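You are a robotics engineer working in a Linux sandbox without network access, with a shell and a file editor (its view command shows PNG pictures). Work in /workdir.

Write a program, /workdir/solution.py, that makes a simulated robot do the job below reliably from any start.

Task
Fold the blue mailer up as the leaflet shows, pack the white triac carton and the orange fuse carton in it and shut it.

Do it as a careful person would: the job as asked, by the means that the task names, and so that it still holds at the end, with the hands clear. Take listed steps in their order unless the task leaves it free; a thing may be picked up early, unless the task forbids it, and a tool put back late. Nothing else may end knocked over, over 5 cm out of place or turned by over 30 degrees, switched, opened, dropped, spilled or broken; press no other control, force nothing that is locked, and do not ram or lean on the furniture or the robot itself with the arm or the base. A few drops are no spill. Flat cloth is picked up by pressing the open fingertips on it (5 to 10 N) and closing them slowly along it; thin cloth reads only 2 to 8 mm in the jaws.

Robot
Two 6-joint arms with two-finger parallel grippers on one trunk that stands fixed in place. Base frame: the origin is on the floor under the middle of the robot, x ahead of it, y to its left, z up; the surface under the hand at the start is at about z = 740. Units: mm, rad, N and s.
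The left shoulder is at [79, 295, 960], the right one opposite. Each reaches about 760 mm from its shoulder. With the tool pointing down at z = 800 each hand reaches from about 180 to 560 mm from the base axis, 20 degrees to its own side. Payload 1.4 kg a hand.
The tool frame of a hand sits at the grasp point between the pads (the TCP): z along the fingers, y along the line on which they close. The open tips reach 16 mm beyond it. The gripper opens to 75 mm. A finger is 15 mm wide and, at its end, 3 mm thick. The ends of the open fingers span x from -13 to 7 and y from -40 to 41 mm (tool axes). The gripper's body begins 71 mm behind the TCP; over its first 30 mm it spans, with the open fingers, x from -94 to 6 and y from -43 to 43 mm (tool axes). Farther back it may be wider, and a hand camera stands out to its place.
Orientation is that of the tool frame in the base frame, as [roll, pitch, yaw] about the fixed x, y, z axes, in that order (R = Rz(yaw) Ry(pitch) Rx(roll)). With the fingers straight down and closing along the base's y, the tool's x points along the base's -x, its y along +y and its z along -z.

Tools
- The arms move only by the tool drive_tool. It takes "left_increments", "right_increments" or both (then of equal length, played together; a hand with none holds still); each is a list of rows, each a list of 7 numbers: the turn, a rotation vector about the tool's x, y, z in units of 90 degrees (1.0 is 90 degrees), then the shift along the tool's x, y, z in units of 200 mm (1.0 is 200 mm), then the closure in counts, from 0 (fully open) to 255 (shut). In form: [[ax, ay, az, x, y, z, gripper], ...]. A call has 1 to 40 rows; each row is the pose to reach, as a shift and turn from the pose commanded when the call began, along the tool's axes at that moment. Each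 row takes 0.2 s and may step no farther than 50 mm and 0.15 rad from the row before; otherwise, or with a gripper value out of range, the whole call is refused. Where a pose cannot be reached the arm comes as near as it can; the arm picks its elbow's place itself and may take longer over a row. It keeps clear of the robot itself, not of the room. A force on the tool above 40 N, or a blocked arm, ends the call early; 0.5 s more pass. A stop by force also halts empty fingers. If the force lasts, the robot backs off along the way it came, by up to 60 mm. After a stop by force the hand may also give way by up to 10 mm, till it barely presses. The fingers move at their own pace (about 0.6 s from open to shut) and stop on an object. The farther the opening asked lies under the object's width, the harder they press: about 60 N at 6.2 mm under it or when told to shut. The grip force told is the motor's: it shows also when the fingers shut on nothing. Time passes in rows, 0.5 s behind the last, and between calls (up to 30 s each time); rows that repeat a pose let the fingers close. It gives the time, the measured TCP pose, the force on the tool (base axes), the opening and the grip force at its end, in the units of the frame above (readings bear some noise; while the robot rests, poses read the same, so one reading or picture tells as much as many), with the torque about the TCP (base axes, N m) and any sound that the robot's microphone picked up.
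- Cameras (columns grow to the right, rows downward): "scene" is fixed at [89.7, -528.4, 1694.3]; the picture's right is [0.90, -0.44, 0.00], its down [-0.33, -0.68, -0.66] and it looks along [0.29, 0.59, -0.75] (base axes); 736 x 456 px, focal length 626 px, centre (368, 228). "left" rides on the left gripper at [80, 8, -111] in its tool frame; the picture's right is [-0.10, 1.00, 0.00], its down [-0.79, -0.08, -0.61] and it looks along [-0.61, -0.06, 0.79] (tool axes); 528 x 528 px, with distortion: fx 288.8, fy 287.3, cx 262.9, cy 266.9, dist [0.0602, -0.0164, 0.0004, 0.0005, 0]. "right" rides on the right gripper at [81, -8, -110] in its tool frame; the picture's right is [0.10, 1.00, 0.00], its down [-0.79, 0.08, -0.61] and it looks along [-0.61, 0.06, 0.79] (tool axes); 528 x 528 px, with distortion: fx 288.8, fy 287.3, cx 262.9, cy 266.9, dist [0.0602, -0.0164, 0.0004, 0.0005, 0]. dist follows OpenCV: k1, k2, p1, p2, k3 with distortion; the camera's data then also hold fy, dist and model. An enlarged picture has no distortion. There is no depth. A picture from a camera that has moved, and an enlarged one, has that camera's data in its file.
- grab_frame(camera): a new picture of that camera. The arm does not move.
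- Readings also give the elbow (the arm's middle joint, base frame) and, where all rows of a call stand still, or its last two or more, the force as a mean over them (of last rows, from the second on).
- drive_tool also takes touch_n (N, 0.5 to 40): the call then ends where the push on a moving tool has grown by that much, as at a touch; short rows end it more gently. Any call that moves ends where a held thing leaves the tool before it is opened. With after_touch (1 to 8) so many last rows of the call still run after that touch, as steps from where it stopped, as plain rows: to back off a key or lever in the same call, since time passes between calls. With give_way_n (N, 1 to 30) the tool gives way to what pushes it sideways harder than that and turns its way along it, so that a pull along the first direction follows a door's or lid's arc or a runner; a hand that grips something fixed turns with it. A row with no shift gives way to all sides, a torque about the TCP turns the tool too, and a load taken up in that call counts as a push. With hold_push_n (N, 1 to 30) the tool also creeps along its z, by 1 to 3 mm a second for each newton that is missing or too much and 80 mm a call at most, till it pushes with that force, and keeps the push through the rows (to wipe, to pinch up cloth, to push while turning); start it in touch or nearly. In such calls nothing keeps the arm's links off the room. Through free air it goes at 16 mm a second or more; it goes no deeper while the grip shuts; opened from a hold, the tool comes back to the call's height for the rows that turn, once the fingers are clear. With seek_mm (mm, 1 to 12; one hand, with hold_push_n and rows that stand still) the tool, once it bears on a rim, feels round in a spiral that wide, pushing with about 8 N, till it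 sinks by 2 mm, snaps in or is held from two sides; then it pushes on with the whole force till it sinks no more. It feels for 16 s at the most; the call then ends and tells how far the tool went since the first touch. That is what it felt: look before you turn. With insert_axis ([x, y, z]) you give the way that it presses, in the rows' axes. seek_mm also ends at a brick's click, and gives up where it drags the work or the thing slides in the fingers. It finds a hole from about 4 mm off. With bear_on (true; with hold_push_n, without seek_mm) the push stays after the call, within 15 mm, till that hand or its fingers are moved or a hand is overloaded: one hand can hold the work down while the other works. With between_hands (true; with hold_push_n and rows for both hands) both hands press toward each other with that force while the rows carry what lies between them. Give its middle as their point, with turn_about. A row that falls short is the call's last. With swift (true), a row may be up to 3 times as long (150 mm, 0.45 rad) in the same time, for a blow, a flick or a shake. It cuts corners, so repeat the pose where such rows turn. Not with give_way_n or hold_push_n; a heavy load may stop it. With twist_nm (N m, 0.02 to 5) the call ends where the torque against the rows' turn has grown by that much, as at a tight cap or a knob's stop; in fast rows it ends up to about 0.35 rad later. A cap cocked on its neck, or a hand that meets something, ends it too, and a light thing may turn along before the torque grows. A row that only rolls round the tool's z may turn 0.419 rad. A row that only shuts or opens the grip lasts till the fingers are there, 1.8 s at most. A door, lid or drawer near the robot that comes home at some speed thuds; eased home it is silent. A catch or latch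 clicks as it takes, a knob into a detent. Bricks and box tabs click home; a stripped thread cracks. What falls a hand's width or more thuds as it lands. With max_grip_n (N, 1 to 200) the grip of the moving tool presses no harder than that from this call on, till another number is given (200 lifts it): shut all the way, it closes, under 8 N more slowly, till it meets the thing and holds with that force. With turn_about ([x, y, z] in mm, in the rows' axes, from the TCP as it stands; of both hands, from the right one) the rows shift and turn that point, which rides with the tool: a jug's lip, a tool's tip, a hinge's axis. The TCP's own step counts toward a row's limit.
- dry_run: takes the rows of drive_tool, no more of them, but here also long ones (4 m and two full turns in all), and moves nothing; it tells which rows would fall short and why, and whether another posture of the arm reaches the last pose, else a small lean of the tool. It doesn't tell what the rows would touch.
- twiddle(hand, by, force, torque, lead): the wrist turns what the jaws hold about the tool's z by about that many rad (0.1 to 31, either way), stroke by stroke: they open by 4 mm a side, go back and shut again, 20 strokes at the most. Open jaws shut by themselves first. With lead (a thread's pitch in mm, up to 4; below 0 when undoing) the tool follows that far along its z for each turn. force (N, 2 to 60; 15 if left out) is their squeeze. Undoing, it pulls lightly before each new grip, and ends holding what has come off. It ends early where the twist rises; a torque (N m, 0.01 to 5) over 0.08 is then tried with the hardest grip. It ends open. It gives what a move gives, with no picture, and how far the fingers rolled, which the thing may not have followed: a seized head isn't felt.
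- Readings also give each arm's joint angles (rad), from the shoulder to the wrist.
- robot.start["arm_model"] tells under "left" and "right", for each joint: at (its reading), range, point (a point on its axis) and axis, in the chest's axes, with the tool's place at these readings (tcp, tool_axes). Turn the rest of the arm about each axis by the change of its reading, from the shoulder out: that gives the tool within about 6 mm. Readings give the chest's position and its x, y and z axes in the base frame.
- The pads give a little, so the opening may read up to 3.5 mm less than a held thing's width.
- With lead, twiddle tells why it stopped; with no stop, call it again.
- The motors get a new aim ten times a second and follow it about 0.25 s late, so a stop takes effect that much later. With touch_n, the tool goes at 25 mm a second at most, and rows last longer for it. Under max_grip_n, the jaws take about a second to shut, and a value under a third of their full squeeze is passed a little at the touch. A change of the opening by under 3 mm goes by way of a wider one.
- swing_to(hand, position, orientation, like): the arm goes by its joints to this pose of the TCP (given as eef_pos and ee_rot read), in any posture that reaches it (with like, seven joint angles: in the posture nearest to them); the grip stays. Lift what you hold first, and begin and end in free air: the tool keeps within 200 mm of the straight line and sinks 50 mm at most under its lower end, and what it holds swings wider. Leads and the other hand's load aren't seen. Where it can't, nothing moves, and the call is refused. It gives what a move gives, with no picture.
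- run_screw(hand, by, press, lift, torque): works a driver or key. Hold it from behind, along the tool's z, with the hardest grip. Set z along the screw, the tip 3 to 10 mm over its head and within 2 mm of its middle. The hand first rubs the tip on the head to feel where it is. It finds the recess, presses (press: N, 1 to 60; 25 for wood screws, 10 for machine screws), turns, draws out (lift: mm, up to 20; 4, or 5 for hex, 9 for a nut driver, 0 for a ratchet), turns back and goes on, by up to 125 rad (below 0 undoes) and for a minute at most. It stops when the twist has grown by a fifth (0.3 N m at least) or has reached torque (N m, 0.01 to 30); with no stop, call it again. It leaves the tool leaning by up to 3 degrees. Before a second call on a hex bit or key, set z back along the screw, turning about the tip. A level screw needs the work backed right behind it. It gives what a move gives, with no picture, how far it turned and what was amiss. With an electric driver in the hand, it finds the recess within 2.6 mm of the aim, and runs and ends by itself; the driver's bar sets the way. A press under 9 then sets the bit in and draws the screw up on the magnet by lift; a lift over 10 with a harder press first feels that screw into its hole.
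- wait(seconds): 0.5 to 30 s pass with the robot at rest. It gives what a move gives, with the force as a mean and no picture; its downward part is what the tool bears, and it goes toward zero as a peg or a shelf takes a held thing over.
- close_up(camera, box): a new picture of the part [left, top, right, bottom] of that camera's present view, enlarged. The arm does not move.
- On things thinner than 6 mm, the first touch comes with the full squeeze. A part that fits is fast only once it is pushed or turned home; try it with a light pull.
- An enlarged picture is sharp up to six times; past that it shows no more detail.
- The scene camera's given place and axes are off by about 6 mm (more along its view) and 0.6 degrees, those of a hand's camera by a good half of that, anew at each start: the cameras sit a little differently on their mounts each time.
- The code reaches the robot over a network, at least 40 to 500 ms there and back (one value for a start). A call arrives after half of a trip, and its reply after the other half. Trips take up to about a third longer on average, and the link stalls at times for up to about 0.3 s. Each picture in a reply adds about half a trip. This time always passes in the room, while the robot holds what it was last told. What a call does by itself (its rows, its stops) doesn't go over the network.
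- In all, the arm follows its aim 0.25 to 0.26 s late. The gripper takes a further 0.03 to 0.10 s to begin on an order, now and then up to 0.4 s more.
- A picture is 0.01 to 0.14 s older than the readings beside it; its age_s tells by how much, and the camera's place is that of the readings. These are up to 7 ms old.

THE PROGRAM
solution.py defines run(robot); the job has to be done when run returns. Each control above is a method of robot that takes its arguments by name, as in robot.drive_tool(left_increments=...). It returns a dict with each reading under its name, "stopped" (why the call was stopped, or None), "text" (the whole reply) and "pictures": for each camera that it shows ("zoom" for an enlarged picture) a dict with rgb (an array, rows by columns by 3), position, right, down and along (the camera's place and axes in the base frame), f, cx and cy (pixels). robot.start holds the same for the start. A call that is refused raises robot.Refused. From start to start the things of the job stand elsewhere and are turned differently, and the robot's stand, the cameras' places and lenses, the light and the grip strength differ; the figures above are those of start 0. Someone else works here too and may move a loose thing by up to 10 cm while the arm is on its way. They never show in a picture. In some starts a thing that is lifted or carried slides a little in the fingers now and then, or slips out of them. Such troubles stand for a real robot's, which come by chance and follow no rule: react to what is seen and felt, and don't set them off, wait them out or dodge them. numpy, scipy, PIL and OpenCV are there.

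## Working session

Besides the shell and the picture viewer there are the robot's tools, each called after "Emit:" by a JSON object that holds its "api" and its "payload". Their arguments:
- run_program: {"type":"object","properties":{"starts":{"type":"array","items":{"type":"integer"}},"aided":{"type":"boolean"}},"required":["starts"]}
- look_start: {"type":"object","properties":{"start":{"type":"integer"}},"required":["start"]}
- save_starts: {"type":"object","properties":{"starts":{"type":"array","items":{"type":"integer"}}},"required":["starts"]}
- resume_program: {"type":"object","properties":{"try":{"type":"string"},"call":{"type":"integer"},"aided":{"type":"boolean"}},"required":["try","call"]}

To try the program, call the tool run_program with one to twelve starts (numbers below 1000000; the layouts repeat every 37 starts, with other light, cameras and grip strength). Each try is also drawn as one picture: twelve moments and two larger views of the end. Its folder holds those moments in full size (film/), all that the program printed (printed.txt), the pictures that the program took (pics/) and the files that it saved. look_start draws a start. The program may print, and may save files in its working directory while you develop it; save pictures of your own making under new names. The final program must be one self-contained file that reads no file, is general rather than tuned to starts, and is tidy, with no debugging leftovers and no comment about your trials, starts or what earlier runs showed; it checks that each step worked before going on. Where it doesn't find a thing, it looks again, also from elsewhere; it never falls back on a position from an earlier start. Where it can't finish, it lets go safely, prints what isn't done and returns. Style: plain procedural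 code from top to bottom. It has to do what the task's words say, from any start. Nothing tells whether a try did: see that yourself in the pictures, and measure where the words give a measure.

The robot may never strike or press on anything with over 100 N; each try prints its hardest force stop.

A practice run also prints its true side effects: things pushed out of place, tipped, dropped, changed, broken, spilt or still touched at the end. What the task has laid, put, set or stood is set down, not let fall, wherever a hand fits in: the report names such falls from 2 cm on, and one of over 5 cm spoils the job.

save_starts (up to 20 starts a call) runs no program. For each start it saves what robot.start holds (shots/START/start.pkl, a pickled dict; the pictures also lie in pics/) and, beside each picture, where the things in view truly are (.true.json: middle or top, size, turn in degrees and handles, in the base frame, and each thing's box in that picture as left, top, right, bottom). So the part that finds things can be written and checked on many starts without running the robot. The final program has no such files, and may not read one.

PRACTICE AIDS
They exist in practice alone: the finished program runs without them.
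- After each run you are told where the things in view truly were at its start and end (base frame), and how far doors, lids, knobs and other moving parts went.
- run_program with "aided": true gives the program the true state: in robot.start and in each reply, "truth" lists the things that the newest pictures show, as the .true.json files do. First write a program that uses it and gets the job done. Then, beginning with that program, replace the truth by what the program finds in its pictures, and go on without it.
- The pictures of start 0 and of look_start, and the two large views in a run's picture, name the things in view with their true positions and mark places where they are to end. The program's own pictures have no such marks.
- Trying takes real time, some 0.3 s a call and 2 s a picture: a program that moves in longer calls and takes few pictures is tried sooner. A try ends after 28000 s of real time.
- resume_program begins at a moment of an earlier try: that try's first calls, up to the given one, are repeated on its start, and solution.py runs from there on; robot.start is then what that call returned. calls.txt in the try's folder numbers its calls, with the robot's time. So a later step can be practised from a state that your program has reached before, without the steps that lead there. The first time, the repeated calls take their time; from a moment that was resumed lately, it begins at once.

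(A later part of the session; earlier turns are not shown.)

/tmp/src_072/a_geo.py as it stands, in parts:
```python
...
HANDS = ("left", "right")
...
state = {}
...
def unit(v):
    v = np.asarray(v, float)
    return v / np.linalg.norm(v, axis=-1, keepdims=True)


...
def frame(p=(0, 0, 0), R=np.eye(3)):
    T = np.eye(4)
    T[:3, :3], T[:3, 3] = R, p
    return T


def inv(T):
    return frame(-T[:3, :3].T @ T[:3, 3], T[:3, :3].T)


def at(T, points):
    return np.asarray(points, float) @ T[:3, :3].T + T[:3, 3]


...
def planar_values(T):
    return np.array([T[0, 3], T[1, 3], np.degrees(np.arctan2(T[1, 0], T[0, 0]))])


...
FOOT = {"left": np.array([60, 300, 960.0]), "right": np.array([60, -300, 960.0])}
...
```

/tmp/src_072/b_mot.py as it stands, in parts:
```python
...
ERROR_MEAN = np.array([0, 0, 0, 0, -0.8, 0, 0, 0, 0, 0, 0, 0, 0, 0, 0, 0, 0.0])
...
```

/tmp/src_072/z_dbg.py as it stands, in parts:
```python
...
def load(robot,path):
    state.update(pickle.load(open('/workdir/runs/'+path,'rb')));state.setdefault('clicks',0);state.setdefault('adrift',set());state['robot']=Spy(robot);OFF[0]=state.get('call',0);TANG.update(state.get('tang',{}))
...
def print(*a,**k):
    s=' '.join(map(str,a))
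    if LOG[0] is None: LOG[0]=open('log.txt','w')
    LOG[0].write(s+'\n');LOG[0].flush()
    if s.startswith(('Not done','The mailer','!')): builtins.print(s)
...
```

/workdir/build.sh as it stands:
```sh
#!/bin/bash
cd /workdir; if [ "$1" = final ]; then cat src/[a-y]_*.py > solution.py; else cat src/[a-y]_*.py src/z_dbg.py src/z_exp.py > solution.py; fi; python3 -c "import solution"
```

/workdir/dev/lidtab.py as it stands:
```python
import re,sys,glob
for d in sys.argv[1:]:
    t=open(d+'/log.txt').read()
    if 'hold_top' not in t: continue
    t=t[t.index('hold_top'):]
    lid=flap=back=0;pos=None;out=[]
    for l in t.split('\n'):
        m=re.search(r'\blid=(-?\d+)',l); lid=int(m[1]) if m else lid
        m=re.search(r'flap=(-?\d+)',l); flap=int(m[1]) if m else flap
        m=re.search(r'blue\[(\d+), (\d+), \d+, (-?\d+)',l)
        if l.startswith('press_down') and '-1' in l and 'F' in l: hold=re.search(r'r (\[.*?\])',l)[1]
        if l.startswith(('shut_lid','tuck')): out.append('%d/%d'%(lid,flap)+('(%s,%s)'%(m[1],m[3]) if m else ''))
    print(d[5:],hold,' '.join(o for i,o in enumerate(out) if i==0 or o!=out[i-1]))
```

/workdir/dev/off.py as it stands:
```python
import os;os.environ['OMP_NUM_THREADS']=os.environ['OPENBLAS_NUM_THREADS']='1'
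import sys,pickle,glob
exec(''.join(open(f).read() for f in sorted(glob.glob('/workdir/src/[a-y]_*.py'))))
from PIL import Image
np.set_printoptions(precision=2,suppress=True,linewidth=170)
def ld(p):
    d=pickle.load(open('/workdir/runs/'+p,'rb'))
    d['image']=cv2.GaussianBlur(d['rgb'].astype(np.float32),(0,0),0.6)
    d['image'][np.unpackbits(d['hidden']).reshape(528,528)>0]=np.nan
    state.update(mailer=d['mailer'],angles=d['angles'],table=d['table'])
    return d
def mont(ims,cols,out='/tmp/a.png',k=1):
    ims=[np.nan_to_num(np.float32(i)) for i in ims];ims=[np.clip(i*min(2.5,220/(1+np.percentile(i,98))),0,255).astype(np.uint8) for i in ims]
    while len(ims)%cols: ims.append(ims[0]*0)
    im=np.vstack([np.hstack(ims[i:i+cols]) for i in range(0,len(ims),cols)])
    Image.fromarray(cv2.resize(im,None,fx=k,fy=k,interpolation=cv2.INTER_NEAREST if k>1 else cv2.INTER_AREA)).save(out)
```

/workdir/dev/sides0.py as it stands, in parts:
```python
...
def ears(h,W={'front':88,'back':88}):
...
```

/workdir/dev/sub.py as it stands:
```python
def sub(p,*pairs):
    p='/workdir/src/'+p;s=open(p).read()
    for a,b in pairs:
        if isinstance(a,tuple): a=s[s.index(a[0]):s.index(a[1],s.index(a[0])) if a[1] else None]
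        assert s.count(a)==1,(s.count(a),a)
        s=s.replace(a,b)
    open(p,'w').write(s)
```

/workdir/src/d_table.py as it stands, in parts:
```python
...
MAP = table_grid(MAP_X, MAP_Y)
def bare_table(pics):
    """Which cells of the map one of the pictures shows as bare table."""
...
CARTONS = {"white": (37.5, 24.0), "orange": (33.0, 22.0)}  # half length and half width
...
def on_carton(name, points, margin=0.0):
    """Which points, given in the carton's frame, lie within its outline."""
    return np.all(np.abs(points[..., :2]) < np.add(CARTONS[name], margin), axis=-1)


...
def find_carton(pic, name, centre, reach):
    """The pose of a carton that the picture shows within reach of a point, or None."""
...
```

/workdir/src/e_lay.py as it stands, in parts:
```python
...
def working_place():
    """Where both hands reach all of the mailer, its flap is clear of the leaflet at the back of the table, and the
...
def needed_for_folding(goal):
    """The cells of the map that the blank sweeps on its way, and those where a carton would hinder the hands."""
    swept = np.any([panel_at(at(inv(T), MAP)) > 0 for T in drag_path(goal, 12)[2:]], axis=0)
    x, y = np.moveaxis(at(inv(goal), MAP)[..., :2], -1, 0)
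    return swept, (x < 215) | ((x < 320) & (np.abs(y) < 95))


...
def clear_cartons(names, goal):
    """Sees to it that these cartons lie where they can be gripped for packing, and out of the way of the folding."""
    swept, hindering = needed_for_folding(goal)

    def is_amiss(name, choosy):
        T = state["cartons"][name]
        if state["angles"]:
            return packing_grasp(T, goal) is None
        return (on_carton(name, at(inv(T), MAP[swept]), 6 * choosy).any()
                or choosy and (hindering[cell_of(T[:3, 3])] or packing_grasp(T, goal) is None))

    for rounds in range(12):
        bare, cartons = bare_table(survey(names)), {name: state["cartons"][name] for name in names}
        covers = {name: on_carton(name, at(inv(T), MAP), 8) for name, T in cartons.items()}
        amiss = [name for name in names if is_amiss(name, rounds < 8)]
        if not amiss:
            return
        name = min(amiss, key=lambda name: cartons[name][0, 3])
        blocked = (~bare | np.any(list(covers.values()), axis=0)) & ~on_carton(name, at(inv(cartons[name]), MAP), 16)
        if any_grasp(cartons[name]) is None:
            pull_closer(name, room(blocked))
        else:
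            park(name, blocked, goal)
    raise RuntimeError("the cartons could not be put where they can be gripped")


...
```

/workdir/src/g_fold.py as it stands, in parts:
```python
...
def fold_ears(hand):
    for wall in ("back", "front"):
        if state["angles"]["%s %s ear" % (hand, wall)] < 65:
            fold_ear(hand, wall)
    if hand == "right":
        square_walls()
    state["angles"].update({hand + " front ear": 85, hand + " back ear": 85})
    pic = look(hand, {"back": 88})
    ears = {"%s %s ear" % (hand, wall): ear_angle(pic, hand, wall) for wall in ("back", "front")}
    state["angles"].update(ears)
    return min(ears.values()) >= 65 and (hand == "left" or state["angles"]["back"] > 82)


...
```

```bash
cd /workdir && python3 - <<'E'
exec(open('dev/sub.py').read())
sub('g_fold.py',
('''    state["angles"].update(ears)
    return min(ears.values()) >= 65 and (hand == "left" or state["angles"]["back"] > 82)''',
'''    state["angles"].update(ears, back=state["angles"]["back"] + state["angles"]["lid"] - 2, lid=2)
    return min(ears.values()) >= 65 and (hand == "left" or state["angles"]["back"] > 83)'''))
E
cat > dev/parksim.py <<'E'
exec(open('dev/off.py').read())
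import time
from multiprocessing import Pool
def one(run):
    ps=[p for p in sorted(glob.glob('/workdir/runs/%s/shot0*'%run)) if pickle.load(open(p,'rb'))['where'][:5]=='surve'][:4]
    pics=[ld(p[14:]) for p in ps]
    state['error']={h:ERROR_MEAN.copy() for h in HANDS};state['cartons']={}
    for n in CARTONS:
        for p in pics:
            T=find_carton(p,n,(430,-170),280)
            if T is not None: state['cartons'][n]=T;break
    goal=working_place();swept,hind=needed_for_folding(goal);bare0=bare_table(pics);first=dict(state['cartons'])
    log=[]
    def survey_(names): return None
    def bare_(p):
        b=bare0.copy()
        for n,T in first.items():
            if state['cartons'][n] is not T: b|=on_carton(n,at(inv(T),MAP),14)
        return b
    def pick_(name,choose):
        pick_.hold=inv(state['cartons'][name])@choose(state['cartons'][name]);return pick_.hold
    def down_(name,T):
        state['cartons'][name]=T@inv(pick_.hold);log.append('%s->%s'%(name,np.round(planar_values(state['cartons'][name])).astype(int)))
    def pull_(name,space):
        T=state['cartons'][name];state['cartons'][name]=frame(-80*unit((T[:3,3]-FOOT['right'])*(1,1,0)))@T;log.append('pull '+name)
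    globals().update(survey=survey_,bare_table=bare_,pick_up=pick_,set_down=down_,carry=lambda *a:True,pull_closer=pull_)
    t=time.time()
    try: clear_cartons(list(first),goal)
    except RuntimeError as e: log.append('FAIL')
    globals().update(bare_table=BT)
    im=np.zeros(bare0.shape+(3,),np.uint8);im[bare0]=(200,200,200);im[swept]=(60,60,255);im[hind&~swept&bare0]=(255,200,120)
    for n,T in state['cartons'].items(): im[on_carton(n,at(inv(T),MAP))]=(255,0,0) if n=='orange' else (0,160,0)
    print(run,{n:np.round(planar_values(T)).astype(int).tolist() for n,T in first.items()},log,'%.1fs'%(time.time()-t),flush=True)
    return im[::-1,::-1][30:200]
BT=bare_table
if __name__=='__main__':
    mont(Pool(2).map(one,[a[5:] for a in sys.argv[1:]]),6)
E
python3 dev/parksim.py runs/072_start* runs/067_start{11,16,19,38,39,43,44,46,47,48}
```

```text
072_start42 {'white': [311, -42, 117], 'orange': [586, 27, -170]} ['white->[ 510 -120   30]', 'orange->[ 618 -102 -165]'] 0.1s
072_start45 {'white': [392, -251, -95], 'orange': [289, -244, 77]} [] 0.0s
072_start37 {'white': [343, -134, 2], 'orange': [468, -114, -41]} ['white->[ 555 -174   15]', 'orange->[ 438 -165   15]', 'orange->[ 438 -165   15]', 'orange->[ 438 -165   15]', 'orange->[ 438 -165   15]', 'orange->[ 438 -165   15]', 'orange->[ 438 -165   15]', 'orange->[ 438 -165   15]'] 1.4s
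072_start49 {'white': [467, -164, -104], 'orange': [569, -18, -45]} ['white->[ 483 -165 -165]', 'orange->[573 -93  15]'] 0.2s
072_start50 {'white': [538, -107, 108], 'orange': [374, -144, -178]} ['orange->[ 420 -219 -165]'] 0.1s
072_start40 {'white': [311, -243, -165], 'orange': [411, -242, 34]} ['white->[ 303 -237   90]'] 0.1s
072_start51 {'white': [304, -60, -84], 'orange': [553, -52, 114]} ['white->[ 357 -255  180]', 'orange->[ 555 -102 -165]'] 0.2s
072_start41 {'white': [637, -186, 2], 'orange': [464, -143, 18]} ['orange->[ 465 -210   15]'] 0.1s
072_start53 {'white': [389, -190, -96], 'orange': [527, -73, 30]} ['white->[ 402 -210 -165]', 'orange->[ 528 -102   30]'] 0.1s
072_start52 {'white': [429, -232, -122], 'orange': [674, -149, 145]} ['pull orange'] 0.1s
067_start11 {'white': [532, -304, 158], 'orange': [634, -197, -34]} [] 0.0s
067_start16 {'white': [389, -190, -96], 'orange': [526, -73, 30]} ['white->[ 402 -210 -165]', 'orange->[ 528 -102   30]'] 0.1s
072_start54 {'white': [734, -188, -68], 'orange': [562, -238, 164]} ['pull white', 'pull white'] 0.1s
067_start19 {'white': [503, -132, 122], 'orange': [347, -130, -52]} ['orange->[ 447 -210    0]'] 0.1s
072_start55 {'white': [427, -177, -90], 'orange': [611, -226, -84]} ['white->[ 474 -210 -165]', 'orange->[ 600 -228    0]'] 0.2s
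067_start38 {'white': [375, -236, -154], 'orange': [558, -241, -50]} [] 0.0s
067_start44 {'white': [311, -114, -33], 'orange': [468, -80, 48]} ['white->[ 501 -183 -165]', 'orange->[ 564 -102   45]'] 0.2s
067_start39 {'white': [600, -199, 67], 'orange': [415, -260, 34]} [] 0.0s
067_start43 {'white': [524, -74, -102], 'orange': [424, -134, -104]} ['orange->[ 510 -183 -165]', 'white->[ 501 -102 -165]'] 0.1s
067_start46 {'white': [490, -205, 169], 'orange': [611, -71, 93]} ['pull orange', 'orange->[ 573 -129   15]'] 0.1s
067_start48 {'white': [535, -307, 158], 'orange': [638, -202, -34]} [] 0.0s
067_start47 {'white': [599, -242, -163], 'orange': [490, -175, 103]} [] 0.0s
```

View /tmp/a.png

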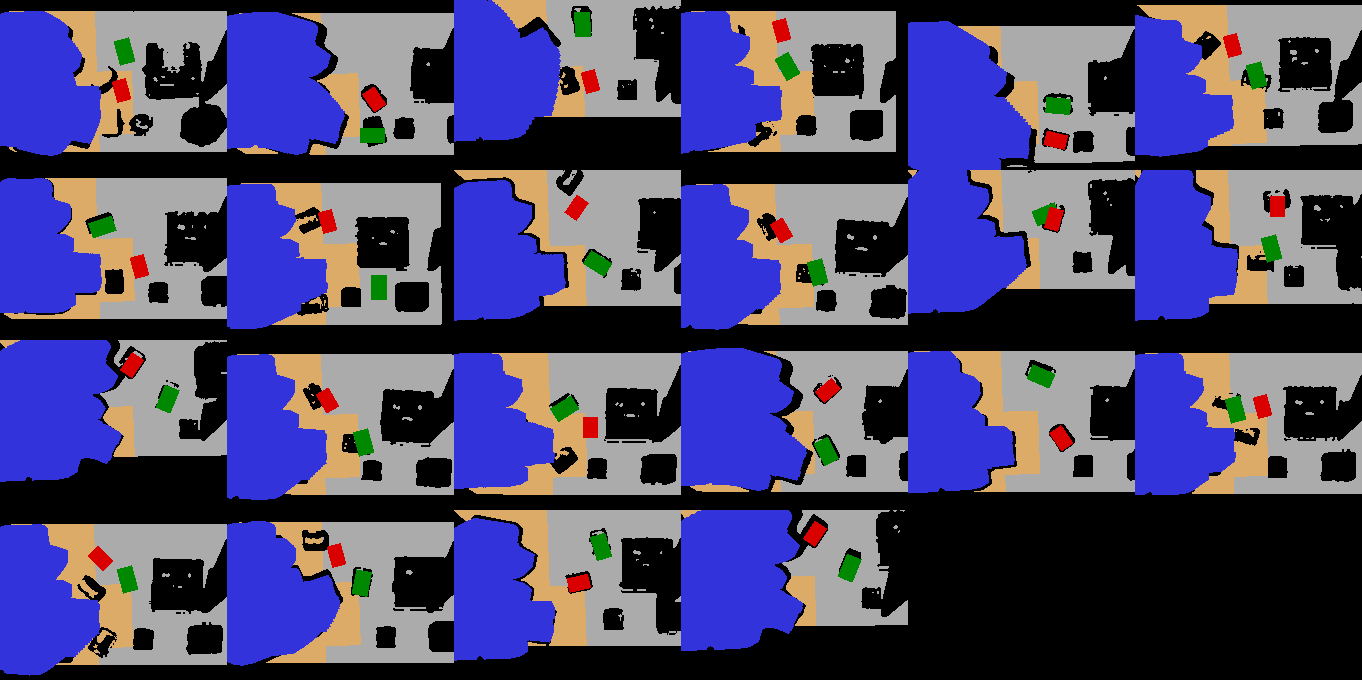

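```bash
cd /workdir && python3 - <<'E'
exec(open('dev/sub.py').read())
sub('e_lay.py',
('''    for rounds in range(12):''','''    moved = []
    while len(moved) < 12:'''),
('is_amiss(name, rounds < 8)','is_amiss(name, moved.count(name) < 4)'),
('''        blocked = (~bare''','''        moved.append(name)
        blocked = (~bare'''))
E
./build.sh; sed -n '/^def clear_cartons/,/^def beside_ear/p' src/e_lay.py; python3 dev/lidtab.py runs/072_start*; grep -h "NOTE" runs/072_start*/log.txt | grep -v click | cut -c1-120 | sed 's/#[0-9]*//; s/row [0-9]*//' | sort | uniq -c | sort -rn | head
```

```text
def clear_cartons(names, goal):
    """Sees to it that these cartons lie where they can be gripped for packing, and out of the way of the folding."""
    swept, hindering = needed_for_folding(goal)

    def is_amiss(name, choosy):
        T = state["cartons"][name]
        if state["angles"]:
            return packing_grasp(T, goal) is None
        return (on_carton(name, at(inv(T), MAP[swept]), 6 * choosy).any()
                or choosy and (hindering[cell_of(T[:3, 3])] or packing_grasp(T, goal) is None))

    moved = []
    while len(moved) < 12:
        bare, cartons = bare_table(survey(names)), {name: state["cartons"][name] for name in names}
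        covers = {name: on_carton(name, at(inv(T), MAP), 8) for name, T in cartons.items()}
        amiss = [name for name in names if is_amiss(name, moved.count(name) < 4)]
        if not amiss:
            return
        name = min(amiss, key=lambda name: cartons[name][0, 3])
        moved.append(name)
        blocked = (~bare | np.any(list(covers.values()), axis=0)) & ~on_carton(name, at(inv(cartons[name]), MAP), 16)
        if any_grasp(cartons[name]) is None:
            pull_closer(name, room(blocked))
        else:
            park(name, blocked, goal)
    raise RuntimeError("the cartons could not be put where they can be gripped")


def beside_ear(hand, place, clear=0, height=0):
072_start40 [89 -6 60] 6/116 13/118 21/118 33/118 43/118 54/120 59/120 62/120 67/120 67/102 79/98 90/89
072_start41 [90 -3 62] 7/113 15/113 27/113 37/113 47/116 56/120 57/120 60/120 71/111 69/103 80/98 92/88 92/88(390,-89)
072_start42 [88 -2 62] 8/113 15/113 28/113 40/113 49/115 58/117 62/117 66/117 70/117 70/98 81/95 94/86
072_start49 [90 -2 61] 8/112(348,-87) 15/112 26/110 43/107 43/111 45/116 36/127 41/119 52/116 62/112 68/109 68/100 79/97 90/89 93/87
072_start50 [90 -1 62] 7/112 14/114 22/114 33/120 41/123 46/125 54/125 63/120 72/115 72/118 68/102 78/98 89/90 91/88
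072_start52 [90 -5 60] 3/112 14/112 27/112 27/116 29/120 29/127 29/120 38/120 50/116 64/110 66/110 61/121 63/121 63/123 69/119 67/102 76/99 88/91 91/88
072_start54 [91 -4 60] 6/115 13/116 22/118 32/118 42/118 53/122 59/122 63/122 67/122 67/102 78/98 90/90
072_start55 [90 -2 61] 7/113 14/113 23/116 34/118 43/120 52/124 56/124 59/124 65/120 71/101(387,-87) 85/94 91/88
      8    NOTE  ['stopped in  (right hand): the held thing left the tool; the commanded pose is now the measured one']
      8    NOTE  ['stopped in  (left hand): the held thing left the tool; the commanded pose is now the measured one']
      4    NOTE  ["left hand out of reach, approached as far as the arm can:  (row 5: the arm would meet the robot's bo
      3    NOTE  ["left hand out of reach, approached as far as the arm can:  (row 4: the arm would meet the robot's bo
      1    NOTE  ['stopped in  (right hand): the force on the tool passed its limit at 40 N (the readings are from afte
      1    NOTE  ['stopped in  (left hand): the force on the tool passed its limit at 40 N (the readings are from after
      1    NOTE  ["right hand out of reach, approached as far as the arm can:  (row 6: the arm would meet the robot's b
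      1    NOTE  ["right hand out of reach, approached as far as the arm can:  (row 5: the arm would meet the robot's b
```

Emit:
{"api": "run_program", "payload": {"starts": [37,45,51,53,75,76,80,81,83,84,85,93], "aided": true}}

```text
start 37: the program ran to its end; ended at 1062 s after 530 calls; force stops 1, the hardest at 40 N; side effects: none; picture: runs/073_start37/film.png
truly, at the start (base frame, mm): blue mailer middle [379.0, 131.0, 741.0], turned -107.0 degrees; white triac carton middle [344.0, -134.0, 749.0], turned 2.0 degrees; blue mailer inside top [383.0, 130.0, 743.0], turned -107.0 degrees; orange fuse carton middle [470.0, -114.0, 749.0], turned -42.0 degrees; blue mailer front wall middle [296.0, 157.0, 741.0], turned to 0.0 degrees (shut 90.0, open 0.0); cartridge fuse middle [369.0, -580.0, 751.0], turned -90.0 degrees; cartridge fuse middle [413.0, -580.0, 751.0], turned -90.0 degrees; fuse rest middle [390.0, -580.0, 745.0], turned -90.0 degrees; scrap tray middle [335.0, -405.0, 751.0], turned -90.0 degrees; blue mailer right front ear middle [263.0, 47.0, 741.0], turned to -0.0 degrees (shut 90.0, open 0.0); blue mailer right outer wall middle [342.0, 13.0, 741.0], turned to -0.0 degrees (shut 90.0, open 0.0); blue mailer left front ear middle [331.0, 266.0, 741.0], turned to -0.0 degrees (shut 90.0, open 0.0); ring choke middle [365.0, -650.0, 746.0], turned -90.0 degrees; blue mailer right wall top middle [333.0, -20.0, 741.0], turned to 0.0 degrees (shut 90.0, open 0.0); blue mailer back wall middle [462.0, 106.0, 741.0], turned to -0.0 degrees (shut 90.0, open 0.0); blue mailer left outer wall middle [415.0, 250.0, 741.0], turned to -0.0 degrees (shut 90.0, open 0.0)
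truly, at the end (base frame, mm): white triac carton middle [412.0, 148.0, 752.0], turned 0.0 degrees; scrap tray middle [335.0, -405.0, 751.0], turned -90.0 degrees; cartridge fuse middle [369.0, -580.0, 751.0], turned -90.0 degrees; scorched processor middle [335.0, -225.0, 757.0], turned -90.0 degrees; fuse rest middle [390.0, -580.0, 745.0], turned -90.0 degrees; chip stand middle [335.0, -225.0, 747.0], turned -90.0 degrees; cartridge fuse middle [413.0, -580.0, 751.0], turned -90.0 degrees; red thumb nut middle [503.0, -370.0, 790.0], turned -90.0 degrees; blue mailer left wall top middle [406.0, 204.0, 803.0], turned to 80.0 degrees (shut 90.0, open 0.0); blue mailer left front ear middle [373.0, 204.0, 772.0], turned to 89.5 degrees (shut 90.0, open 0.0); blue mailer left outer wall middle [406.0, 208.0, 772.0], turned to 89.6 degrees (shut 90.0, open 0.0); finned cooler middle [503.0, -320.0, 780.0], turned -90.0 degrees; blue mailer left inner wall middle [406.0, 201.0, 774.0], turned to 99.2 degrees (shut 90.0, open 0.0); blue mailer left lid wing middle [407.0, 196.0, 778.0], turned to 91.0 degrees (shut 90.0, open 0.0); ring choke middle [365.0, -650.0, 746.0], turned -90.0 degrees; processor middle [503.0, -320.0, 764.0], turned -90.0 degrees
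truly, parts that move: blue mailer front wall turns from 90 (shut) to 0 (open) degrees: 0 at the start, 0 to 145.7 on the way, 87 at the end; blue mailer right front ear turns from 90 (shut) to 0 (open) degrees: -0 at the start, -17.9 to 153 on the way, 89.5 at the end; blue mailer right outer wall turns from 90 (shut) to 0 (open) degrees: -0 at the start, -0 to 90.4 on the way, 89.6 at the end; blue mailer left front ear turns from 90 (shut) to 0 (open) degrees: -0 at the start, -26.1 to 155.9 on the way, 89.5 at the end; blue mailer right wall top turns from 90 (shut) to 0 (open) degrees: 0 at the start, -0.2 to 98.9 on the way, 81.7 at the end; blue mailer back wall turns from 90 (shut) to 0 (open) degrees: -0 at the start, -0 to 148.4 on the way, 91.3 at the end; blue mailer left outer wall turns from 90 (shut) to 0 (open) degrees: -0 at the start, -0 to 90.4 on the way, 89.6 at the end; blue mailer left back ear turns from 90 (shut) to 0 (open) degrees: 0 at the start, -28.8 to 150.9 on the way, 89.5 at the end
The mailer is folded, packed and shut.

start 45: the program ran to its end; ended at 396 s after 192 calls; force stops 0; side effects: none; picture: runs/073_start45/film.png
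truly, at the start (base frame, mm): blue mailer middle [296.0, 40.0, 741.0], turned -97.0 degrees; white triac carton middle [394.0, -252.0, 749.0], turned -95.0 degrees; blue mailer inside top [300.0, 40.0, 743.0], turned -97.0 degrees; orange fuse carton middle [291.0, -244.0, 749.0], turned 77.0 degrees; scorched processor middle [285.0, -325.0, 757.0], turned -90.0 degrees; blue mailer right inner wall middle [273.0, -150.0, 741.0], turned to 0.0 degrees (shut 90.0, open 0.0); chip stand middle [285.0, -325.0, 747.0], turned -90.0 degrees; blue mailer right wall top middle [277.0, -117.0, 741.0], turned to 0.0 degrees (shut 90.0, open 0.0); blue mailer front wall middle [210.0, 51.0, 741.0], turned to -0.0 degrees (shut 90.0, open 0.0); red thumb nut middle [453.0, -370.0, 790.0], turned -90.0 degrees; blue mailer right back ear middle [367.0, -84.0, 741.0], turned to 0.0 degrees (shut 90.0, open 0.0); blue mailer right outer wall middle [281.0, -83.0, 741.0], turned to -0.0 degrees (shut 90.0, open 0.0); blue mailer back wall middle [383.0, 29.0, 741.0], turned to -0.0 degrees (shut 90.0, open 0.0); blue mailer right front ear middle [197.0, -63.0, 741.0], turned to -0.0 degrees (shut 90.0, open 0.0); blue mailer left outer wall middle [312.0, 163.0, 741.0], turned to -0.0 degrees (shut 90.0, open 0.0); blue mailer left front ear middle [226.0, 165.0, 741.0], turned to -0.0 degrees (shut 90.0, open 0.0)
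truly, at the end (base frame, mm): blue mailer middle [378.0, 125.0, 750.0], turned -89.0 degrees; white triac carton middle [394.0, -252.0, 749.0], turned -95.0 degrees; orange fuse carton middle [291.0, -244.0, 749.0], turned 77.0 degrees; scorched processor middle [285.0, -325.0, 757.0], turned -90.0 degrees; scrap tray middle [285.0, -505.0, 751.0], turned -90.0 degrees; chip stand middle [285.0, -325.0, 747.0], turned -90.0 degrees; blue mailer left front ear middle [318.0, 239.0, 788.0], turned to -13.3 degrees (shut 90.0, open 0.0); red thumb nut middle [453.0, -470.0, 790.0], turned -90.0 degrees; red thumb nut middle [453.0, -370.0, 790.0], turned -90.0 degrees; finned cooler middle [453.0, -420.0, 780.0], turned -90.0 degrees; processor middle [453.0, -420.0, 764.0], turned -90.0 degrees; mainboard middle [445.0, -420.0, 760.0], turned -90.0 degrees; blue mailer left outer wall middle [376.0, 249.0, 750.0], turned to 0.3 degrees (shut 90.0, open 0.0); cartridge fuse middle [319.0, -680.0, 751.0], turned -90.0 degrees; fuse rest middle [340.0, -680.0, 745.0], turned -90.0 degrees; cartridge fuse middle [363.0, -680.0, 751.0], turned -90.0 degrees
truly, parts that move: blue mailer right inner wall turns from 90 (shut) to 0 (open) degrees: 0 at the start, 0 to 0 on the way, -0 at the end; blue mailer right wall top turns from 90 (shut) to 0 (open) degrees: 0 at the start, 0 to 0 on the way, -0 at the end; blue mailer front wall turns from 90 (shut) to 0 (open) degrees: -0 at the start, -0 to 146.4 on the way, 87.2 at the end; blue mailer right back ear turns from 90 (shut) to 0 (open) degrees: 0 at the start, 0 to 0.1 on the way, 0.1 at the end; blue mailer right outer wall turns from 90 (shut) to 0 (open) degrees: -0 at the start, -0 to 2.8 on the way, 0.1 at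 the end; blue mailer back wall turns from 90 (shut) to 0 (open) degrees: -0 at the start, -0 to 60.9 on the way, 10.2 at the end; blue mailer right front ear turns from 90 (shut) to 0 (open) degrees: -0 at the start, -20 to -0 on the way, -8.3 at the end; blue mailer left outer wall turns from 90 (shut) to 0 (open) degrees: -0 at the start, -0 to 2.7 on the way, 0.3 at the end
Not done: fold the mailer, pack the cartons, shut the lid (the back wall does not stay up).

start 51: the program ran to its end; ended at 972 s after 481 calls; force stops 0; side effects: none; picture: runs/073_start51/film.png
truly, at the start (base frame, mm): blue mailer middle [353.0, 217.0, 741.0], turned -89.0 degrees; white triac carton middle [314.0, -62.0, 749.0], turned -84.0 degrees; blue mailer inside top [357.0, 217.0, 743.0], turned -89.0 degrees; orange fuse carton middle [563.0, -55.0, 749.0], turned 113.0 degrees; scrap tray middle [335.0, -355.0, 751.0], turned -90.0 degrees; blue mailer left outer wall middle [351.0, 341.0, 741.0], turned to -0.0 degrees (shut 90.0, open 0.0); blue mailer left back ear middle [437.0, 333.0, 741.0], turned to 0.0 degrees (shut 90.0, open 0.0); blue mailer back wall middle [440.0, 219.0, 741.0], turned to -0.0 degrees (shut 90.0, open 0.0); blue mailer left wall top middle [350.0, 375.0, 741.0], turned to 0.0 degrees (shut 90.0, open 0.0); blue mailer left front ear middle [266.0, 331.0, 741.0], turned to -0.0 degrees (shut 90.0, open 0.0); blue mailer left inner wall middle [350.0, 408.0, 741.0], turned to 0.0 degrees (shut 90.0, open 0.0); cartridge fuse middle [369.0, -530.0, 751.0], turned -90.0 degrees; blue mailer front wall middle [266.0, 216.0, 741.0], turned to -0.0 degrees (shut 90.0, open 0.0); blue mailer left lid wing middle [524.0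, 324.0, 741.0], turned to 0.0 degrees (shut 90.0, open 0.0); fuse rest middle [390.0, -530.0, 745.0], turned -90.0 degrees; cartridge fuse middle [413.0, -530.0, 751.0], turned -90.0 degrees
truly, at the end (base frame, mm): white triac carton middle [403.0, 155.0, 752.0], turned -180.0 degrees; scrap tray middle [335.0, -355.0, 751.0], turned -90.0 degrees; cartridge fuse middle [369.0, -530.0, 751.0], turned -90.0 degrees; fuse rest middle [390.0, -530.0, 745.0], turned -90.0 degrees; blue mailer left wall top middle [397.0, 212.0, 803.0], turned to 82.0 degrees (shut 90.0, open 0.0); ring choke middle [365.0, -600.0, 746.0], turned -90.0 degrees; blue mailer left front ear middle [364.0, 211.0, 772.0], turned to 89.5 degrees (shut 90.0, open 0.0); blue mailer left outer wall middle [397.0, 215.0, 772.0], turned to 89.6 degrees (shut 90.0, open 0.0); blue mailer left inner wall middle [397.0, 208.0, 773.0], turned to 97.3 degrees (shut 90.0, open 0.0); red thumb nut middle [503.0, -320.0, 790.0], turned -90.0 degrees; blue mailer left lid wing middle [397.0, 203.0, 778.0], turned to 91.8 degrees (shut 90.0, open 0.0); ring choke middle [425.0, -600.0, 746.0], turned -90.0 degrees; scorched processor middle [335.0, -175.0, 757.0], turned -90.0 degrees; triac module middle [365.0, -665.0, 757.0], turned -90.0 degrees; chip stand middle [335.0, -175.0, 747.0], turned -90.0 degrees; finned cooler middle [503.0, -270.0, 780.0], turned -90.0 degrees
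truly, parts that move: blue mailer left outer wall turns from 90 (shut) to 0 (open) degrees: -0 at the start, -0 to 90.4 on the way, 89.6 at the end; blue mailer left back ear turns from 90 (shut) to 0 (open) degrees: 0 at the start, -27.8 to 151.2 on the way, 89.5 at the end; blue mailer back wall turns from 90 (shut) to 0 (open) degrees: -0 at the start, -0 to 148 on the way, 91.3 at the end; blue mailer left wall top turns from 90 (shut) to 0 (open) degrees: 0 at the start, 0 to 98.8 on the way, 82 at the end; blue mailer left front ear turns from 90 (shut) to 0 (open) degrees: -0 at the start, -25.5 to 151.2 on the way, 89.5 at the end; blue mailer left inner wall turns from 90 (shut) to 0 (open) degrees: 0 at the start, 0 to 111.2 on the way, 97.3 at the end; blue mailer front wall turns from 90 (shut) to 0 (open) degrees: -0 at the start, -0 to 145.5 on the way, 86.9 at the end; blue mailer left lid wing turns from 90 (shut) to 0 (open) degrees: 0 at the start, 0 to 161.9 on the way, 91.8 at the end
The mailer is folded, packed and shut.

start 53: the program ran to its end; ended at 1049 s after 530 calls; force stops 1, the hardest at 40 N; side effects: none; picture: runs/073_start53/film.png
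truly, at the start (base frame, mm): blue mailer middle [344.0, 189.0, 741.0], turned -91.0 degrees; white triac carton middle [406.0, -176.0, 749.0], turned -93.0 degrees; blue mailer inside top [348.0, 189.0, 743.0], turned -91.0 degrees; orange fuse carton middle [537.0, -52.0, 749.0], turned 33.0 degrees; scrap tray middle [335.0, -405.0, 751.0], turned -90.0 degrees; blue mailer back wall middle [431.0, 188.0, 741.0], turned to -0.0 degrees (shut 90.0, open 0.0); red thumb nut middle [503.0, -370.0, 790.0], turned -90.0 degrees; blue mailer front wall middle [258.0, 190.0, 741.0], turned to -0.0 degrees (shut 90.0, open 0.0); cartridge fuse middle [369.0, -580.0, 751.0], turned -90.0 degrees; cartridge fuse middle [413.0, -580.0, 751.0], turned -90.0 degrees; blue mailer right outer wall middle [343.0, 65.0, 741.0], turned to -0.0 degrees (shut 90.0, open 0.0); fuse rest middle [390.0, -580.0, 745.0], turned -90.0 degrees; blue mailer left outer wall middle [346.0, 313.0, 741.0], turned to -0.0 degrees (shut 90.0, open 0.0); blue mailer right back ear middle [429.0, 73.0, 741.0], turned to 0.0 degrees (shut 90.0, open 0.0); blue mailer right front ear middle [257.0, 75.0, 741.0], turned to -0.0 degrees (shut 90.0, open 0.0); blue mailer left back ear middle [431.0, 303.0, 741.0], turned to 0.0 degrees (shut 90.0, open 0.0)
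truly, at the end (base frame, mm): white triac carton middle [404.0, 170.0, 752.0], turned -178.0 degrees; scrap tray middle [335.0, -405.0, 751.0], turned -90.0 degrees; cartridge fuse middle [369.0, -580.0, 751.0], turned -90.0 degrees; scorched processor middle [335.0, -225.0, 757.0], turned -90.0 degrees; red thumb nut middle [503.0, -370.0, 790.0], turned -90.0 degrees; chip stand middle [335.0, -225.0, 747.0], turned -90.0 degrees; fuse rest middle [390.0, -580.0, 745.0], turned -90.0 degrees; blue mailer left wall top middle [393.0, 225.0, 803.0], turned to 80.3 degrees (shut 90.0, open 0.0); blue mailer left front ear middle [360.0, 224.0, 772.0], turned to 89.5 degrees (shut 90.0, open 0.0); cartridge fuse middle [413.0, -580.0, 751.0], turned -90.0 degrees; blue mailer left outer wall middle [393.0, 228.0, 772.0], turned to 89.6 degrees (shut 90.0, open 0.0); finned cooler middle [503.0, -320.0, 780.0], turned -90.0 degrees; blue mailer left inner wall middle [393.0, 221.0, 774.0], turned to 98.9 degrees (shut 90.0, open 0.0); blue mailer left lid wing middle [394.0, 216.0, 778.0], turned to 91.0 degrees (shut 90.0, open 0.0); processor middle [503.0, -320.0, 764.0], turned -90.0 degrees; mainboard middle [495.0, -320.0, 760.0], turned -90.0 degrees
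truly, parts that move: blue mailer back wall turns from 90 (shut) to 0 (open) degrees: -0 at the start, -0 to 147.5 on the way, 91.3 at the end; blue mailer front wall turns from 90 (shut) to 0 (open) degrees: -0 at the start, -0 to 145 on the way, 86.9 at the end; blue mailer right outer wall turns from 90 (shut) to 0 (open) degrees: -0 at the start, -0 to 90.4 on the way, 89.6 at the end; blue mailer left outer wall turns from 90 (shut) to 0 (open) degrees: -0 at the start, -0 to 90.4 on the way, 89.6 at the end; blue mailer right back ear turns from 90 (shut) to 0 (open) degrees: 0 at the start, -27.3 to 153.8 on the way, 89.5 at the end; blue mailer right front ear turns from 90 (shut) to 0 (open) degrees: -0 at the start, -15.5 to 148 on the way, 89.5 at the end; blue mailer left back ear turns from 90 (shut) to 0 (open) degrees: 0 at the start, -27.3 to 147.9 on the way, 89.5 at the end; blue mailer left front ear turns from 90 (shut) to 0 (open) degrees: -0 at the start, -22.1 to 153.1 on the way, 89.5 at the end
The mailer is folded, packed and shut.

start 75: the program ran to its end; ended at 1026 s after 467 calls; force stops 1, the hardest at 40 N; side effects: none; picture: runs/073_start75/film.png
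truly, at the start (base frame, mm): blue mailer middle [400.0, 34.0, 741.0], turned -110.0 degrees; white triac carton middle [378.0, -233.0, 749.0], turned -153.0 degrees; blue mailer inside top [404.0, 32.0, 743.0], turned -110.0 degrees; orange fuse carton middle [561.0, -236.0, 749.0], turned -49.0 degrees; scrap tray middle [335.0, -505.0, 751.0], turned -90.0 degrees; scorched processor middle [335.0, -325.0, 757.0], turned -90.0 degrees; chip stand middle [335.0, -325.0, 747.0], turned -90.0 degrees; red thumb nut middle [503.0, -470.0, 790.0], turned -90.0 degrees; cartridge fuse middle [369.0, -680.0, 751.0], turned -90.0 degrees; finned cooler middle [503.0, -420.0, 780.0], turned -90.0 degrees; fuse rest middle [390.0, -680.0, 745.0], turned -90.0 degrees; red thumb nut middle [503.0, -370.0, 790.0], turned -90.0 degrees; blue mailer left front ear middle [359.0, 171.0, 741.0], turned to -0.0 degrees (shut 90.0, open 0.0); cartridge fuse middle [413.0, -680.0, 751.0], turned -90.0 degrees; processor middle [503.0, -420.0, 764.0], turned -90.0 degrees; mainboard middle [495.0, -420.0, 760.0], turned -90.0 degrees
truly, at the end (base frame, mm): white triac carton middle [404.0, 157.0, 752.0], turned -175.0 degrees; scorched processor middle [335.0, -325.0, 757.0], turned -90.0 degrees; scrap tray middle [335.0, -505.0, 751.0], turned -90.0 degrees; chip stand middle [335.0, -325.0, 747.0], turned -90.0 degrees; red thumb nut middle [503.0, -370.0, 790.0], turned -90.0 degrees; red thumb nut middle [503.0, -470.0, 790.0], turned -90.0 degrees; blue mailer left wall top middle [394.0, 213.0, 803.0], turned to 81.7 degrees (shut 90.0, open 0.0); finned cooler middle [503.0, -420.0, 780.0], turned -90.0 degrees; blue mailer left front ear middle [361.0, 210.0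, 772.0], turned to 89.5 degrees (shut 90.0, open 0.0); processor middle [503.0, -420.0, 764.0], turned -90.0 degrees; blue mailer left outer wall middle [393.0, 217.0, 772.0], turned to 89.6 degrees (shut 90.0, open 0.0); mainboard middle [495.0, -420.0, 760.0], turned -90.0 degrees; blue mailer left inner wall middle [394.0, 210.0, 773.0], turned to 97.5 degrees (shut 90.0, open 0.0); blue mailer left lid wing middle [395.0, 205.0, 778.0], turned to 90.6 degrees (shut 90.0, open 0.0); cartridge fuse middle [369.0, -680.0, 751.0], turned -90.0 degrees; fuse rest middle [390.0, -680.0, 745.0], turned -90.0 degrees
truly, parts that move: blue mailer left front ear turns from 90 (shut) to 0 (open) degrees: -0 at the start, -27.6 to 152.4 on the way, 89.5 at the end; blue mailer right inner wall turns from 90 (shut) to 0 (open) degrees: 0 at the start, -0.1 to 109.9 on the way, 97.2 at the end; blue mailer left outer wall turns from 90 (shut) to 0 (open) degrees: -0 at the start, -0 to 90.4 on the way, 89.6 at the end; blue mailer left wall top turns from 90 (shut) to 0 (open) degrees: 0 at the start, 0 to 98.9 on the way, 81.7 at the end; blue mailer front wall turns from 90 (shut) to 0 (open) degrees: 0 at the start, 0 to 146.3 on the way, 86.8 at the end; blue mailer left inner wall turns from 90 (shut) to 0 (open) degrees: 0 at the start, 0 to 111 on the way, 97.5 at the end; blue mailer left back ear turns from 90 (shut) to 0 (open) degrees: 0 at the start, -25.5 to 151.9 on the way, 89.5 at the end; blue mailer back wall turns from 90 (shut) to 0 (open) degrees: -0 at the start, -0 to 146.9 on the way, 91.2 at the end
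The mailer is folded, packed and shut.

start 76: the program ran to its end; ended at 845 s after 419 calls; force stops 0; side effects: none; picture: runs/073_start76/film.png
truly, at the start (base frame, mm): blue mailer middle [368.0, 98.0, 741.0], turned -85.0 degrees; white triac carton middle [603.0, -196.0, 749.0], turned 68.0 degrees; blue mailer inside top [372.0, 99.0, 743.0], turned -85.0 degrees; orange fuse carton middle [418.0, -261.0, 749.0], turned 35.0 degrees; scrap tray middle [335.0, -505.0, 751.0], turned -90.0 degrees; red thumb nut middle [503.0, -470.0, 790.0], turned -90.0 degrees; cartridge fuse middle [369.0, -680.0, 751.0], turned -90.0 degrees; fuse rest middle [390.0, -680.0, 745.0], turned -90.0 degrees; blue mailer front wall middle [282.0, 92.0, 741.0], turned to 0.0 degrees (shut 90.0, open 0.0); cartridge fuse middle [413.0, -680.0, 751.0], turned -90.0 degrees; finned cooler middle [503.0, -420.0, 780.0], turned -90.0 degrees; scorched processor middle [335.0, -325.0, 757.0], turned -90.0 degrees; processor middle [503.0, -420.0, 764.0], turned -90.0 degrees; blue mailer right front ear middle [292.0, -23.0, 741.0], turned to -0.0 degrees (shut 90.0, open 0.0); blue mailer left front ear middle [274.0, 206.0, 741.0], turned to -0.0 degrees (shut 90.0, open 0.0); chip stand middle [335.0, -325.0, 747.0], turned -90.0 degrees
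truly, at the end (base frame, mm): white triac carton middle [397.0, 159.0, 752.0], turned 5.0 degrees; scorched processor middle [335.0, -325.0, 757.0], turned -90.0 degrees; scrap tray middle [335.0, -505.0, 751.0], turned -90.0 degrees; chip stand middle [335.0, -325.0, 747.0], turned -90.0 degrees; red thumb nut middle [503.0, -370.0, 790.0], turned -90.0 degrees; red thumb nut middle [503.0, -470.0, 790.0], turned -90.0 degrees; blue mailer left wall top middle [388.0, 215.0, 803.0], turned to 81.5 degrees (shut 90.0, open 0.0); finned cooler middle [503.0, -420.0, 780.0], turned -90.0 degrees; blue mailer left front ear middle [355.0, 212.0, 772.0], turned to 89.5 degrees (shut 90.0, open 0.0); processor middle [503.0, -420.0, 764.0], turned -90.0 degrees; blue mailer left outer wall middle [387.0, 218.0, 772.0], turned to 89.6 degrees (shut 90.0, open 0.0); mainboard middle [495.0, -420.0, 760.0], turned -90.0 degrees; blue mailer left inner wall middle [388.0, 211.0, 774.0], turned to 97.7 degrees (shut 90.0, open 0.0); blue mailer left lid wing middle [389.0, 206.0, 778.0], turned to 90.5 degrees (shut 90.0, open 0.0); cartridge fuse middle [369.0, -680.0, 751.0], turned -90.0 degrees; fuse rest middle [390.0, -680.0, 745.0], turned -90.0 degrees
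truly, parts that move: blue mailer front wall turns from 90 (shut) to 0 (open) degrees: 0 at the start, 0 to 145.3 on the way, 87 at the end; blue mailer right front ear turns from 90 (shut) to 0 (open) degrees: -0 at the start, -16.9 to 153.8 on the way, 89.5 at the end; blue mailer left front ear turns from 90 (shut) to 0 (open) degrees: -0 at the start, -24.8 to 153.4 on the way, 89.5 at the end; blue mailer right outer wall turns from 90 (shut) to 0 (open) degrees: -0 at the start, -0 to 90.4 on the way, 89.6 at the end; blue mailer back wall turns from 90 (shut) to 0 (open) degrees: -0 at the start, -0 to 147.8 on the way, 91.2 at the end; blue mailer left back ear turns from 90 (shut) to 0 (open) degrees: 0 at the start, -27.8 to 150.4 on the way, 89.5 at the end; blue mailer left outer wall turns from 90 (shut) to 0 (open) degrees: -0 at the start, -1 to 90.4 on the way, 89.6 at the end; blue mailer lid turns from 90 (shut) to 0 (open) degrees: -0 at the start, -15 to 91.2 on the way, 91.1 at the end
The mailer is folded, packed and shut.

start 80: the program ran to its end; ended at 1151 s after 510 calls; force stops 0; side effects: none; picture: runs/073_start80/film.png
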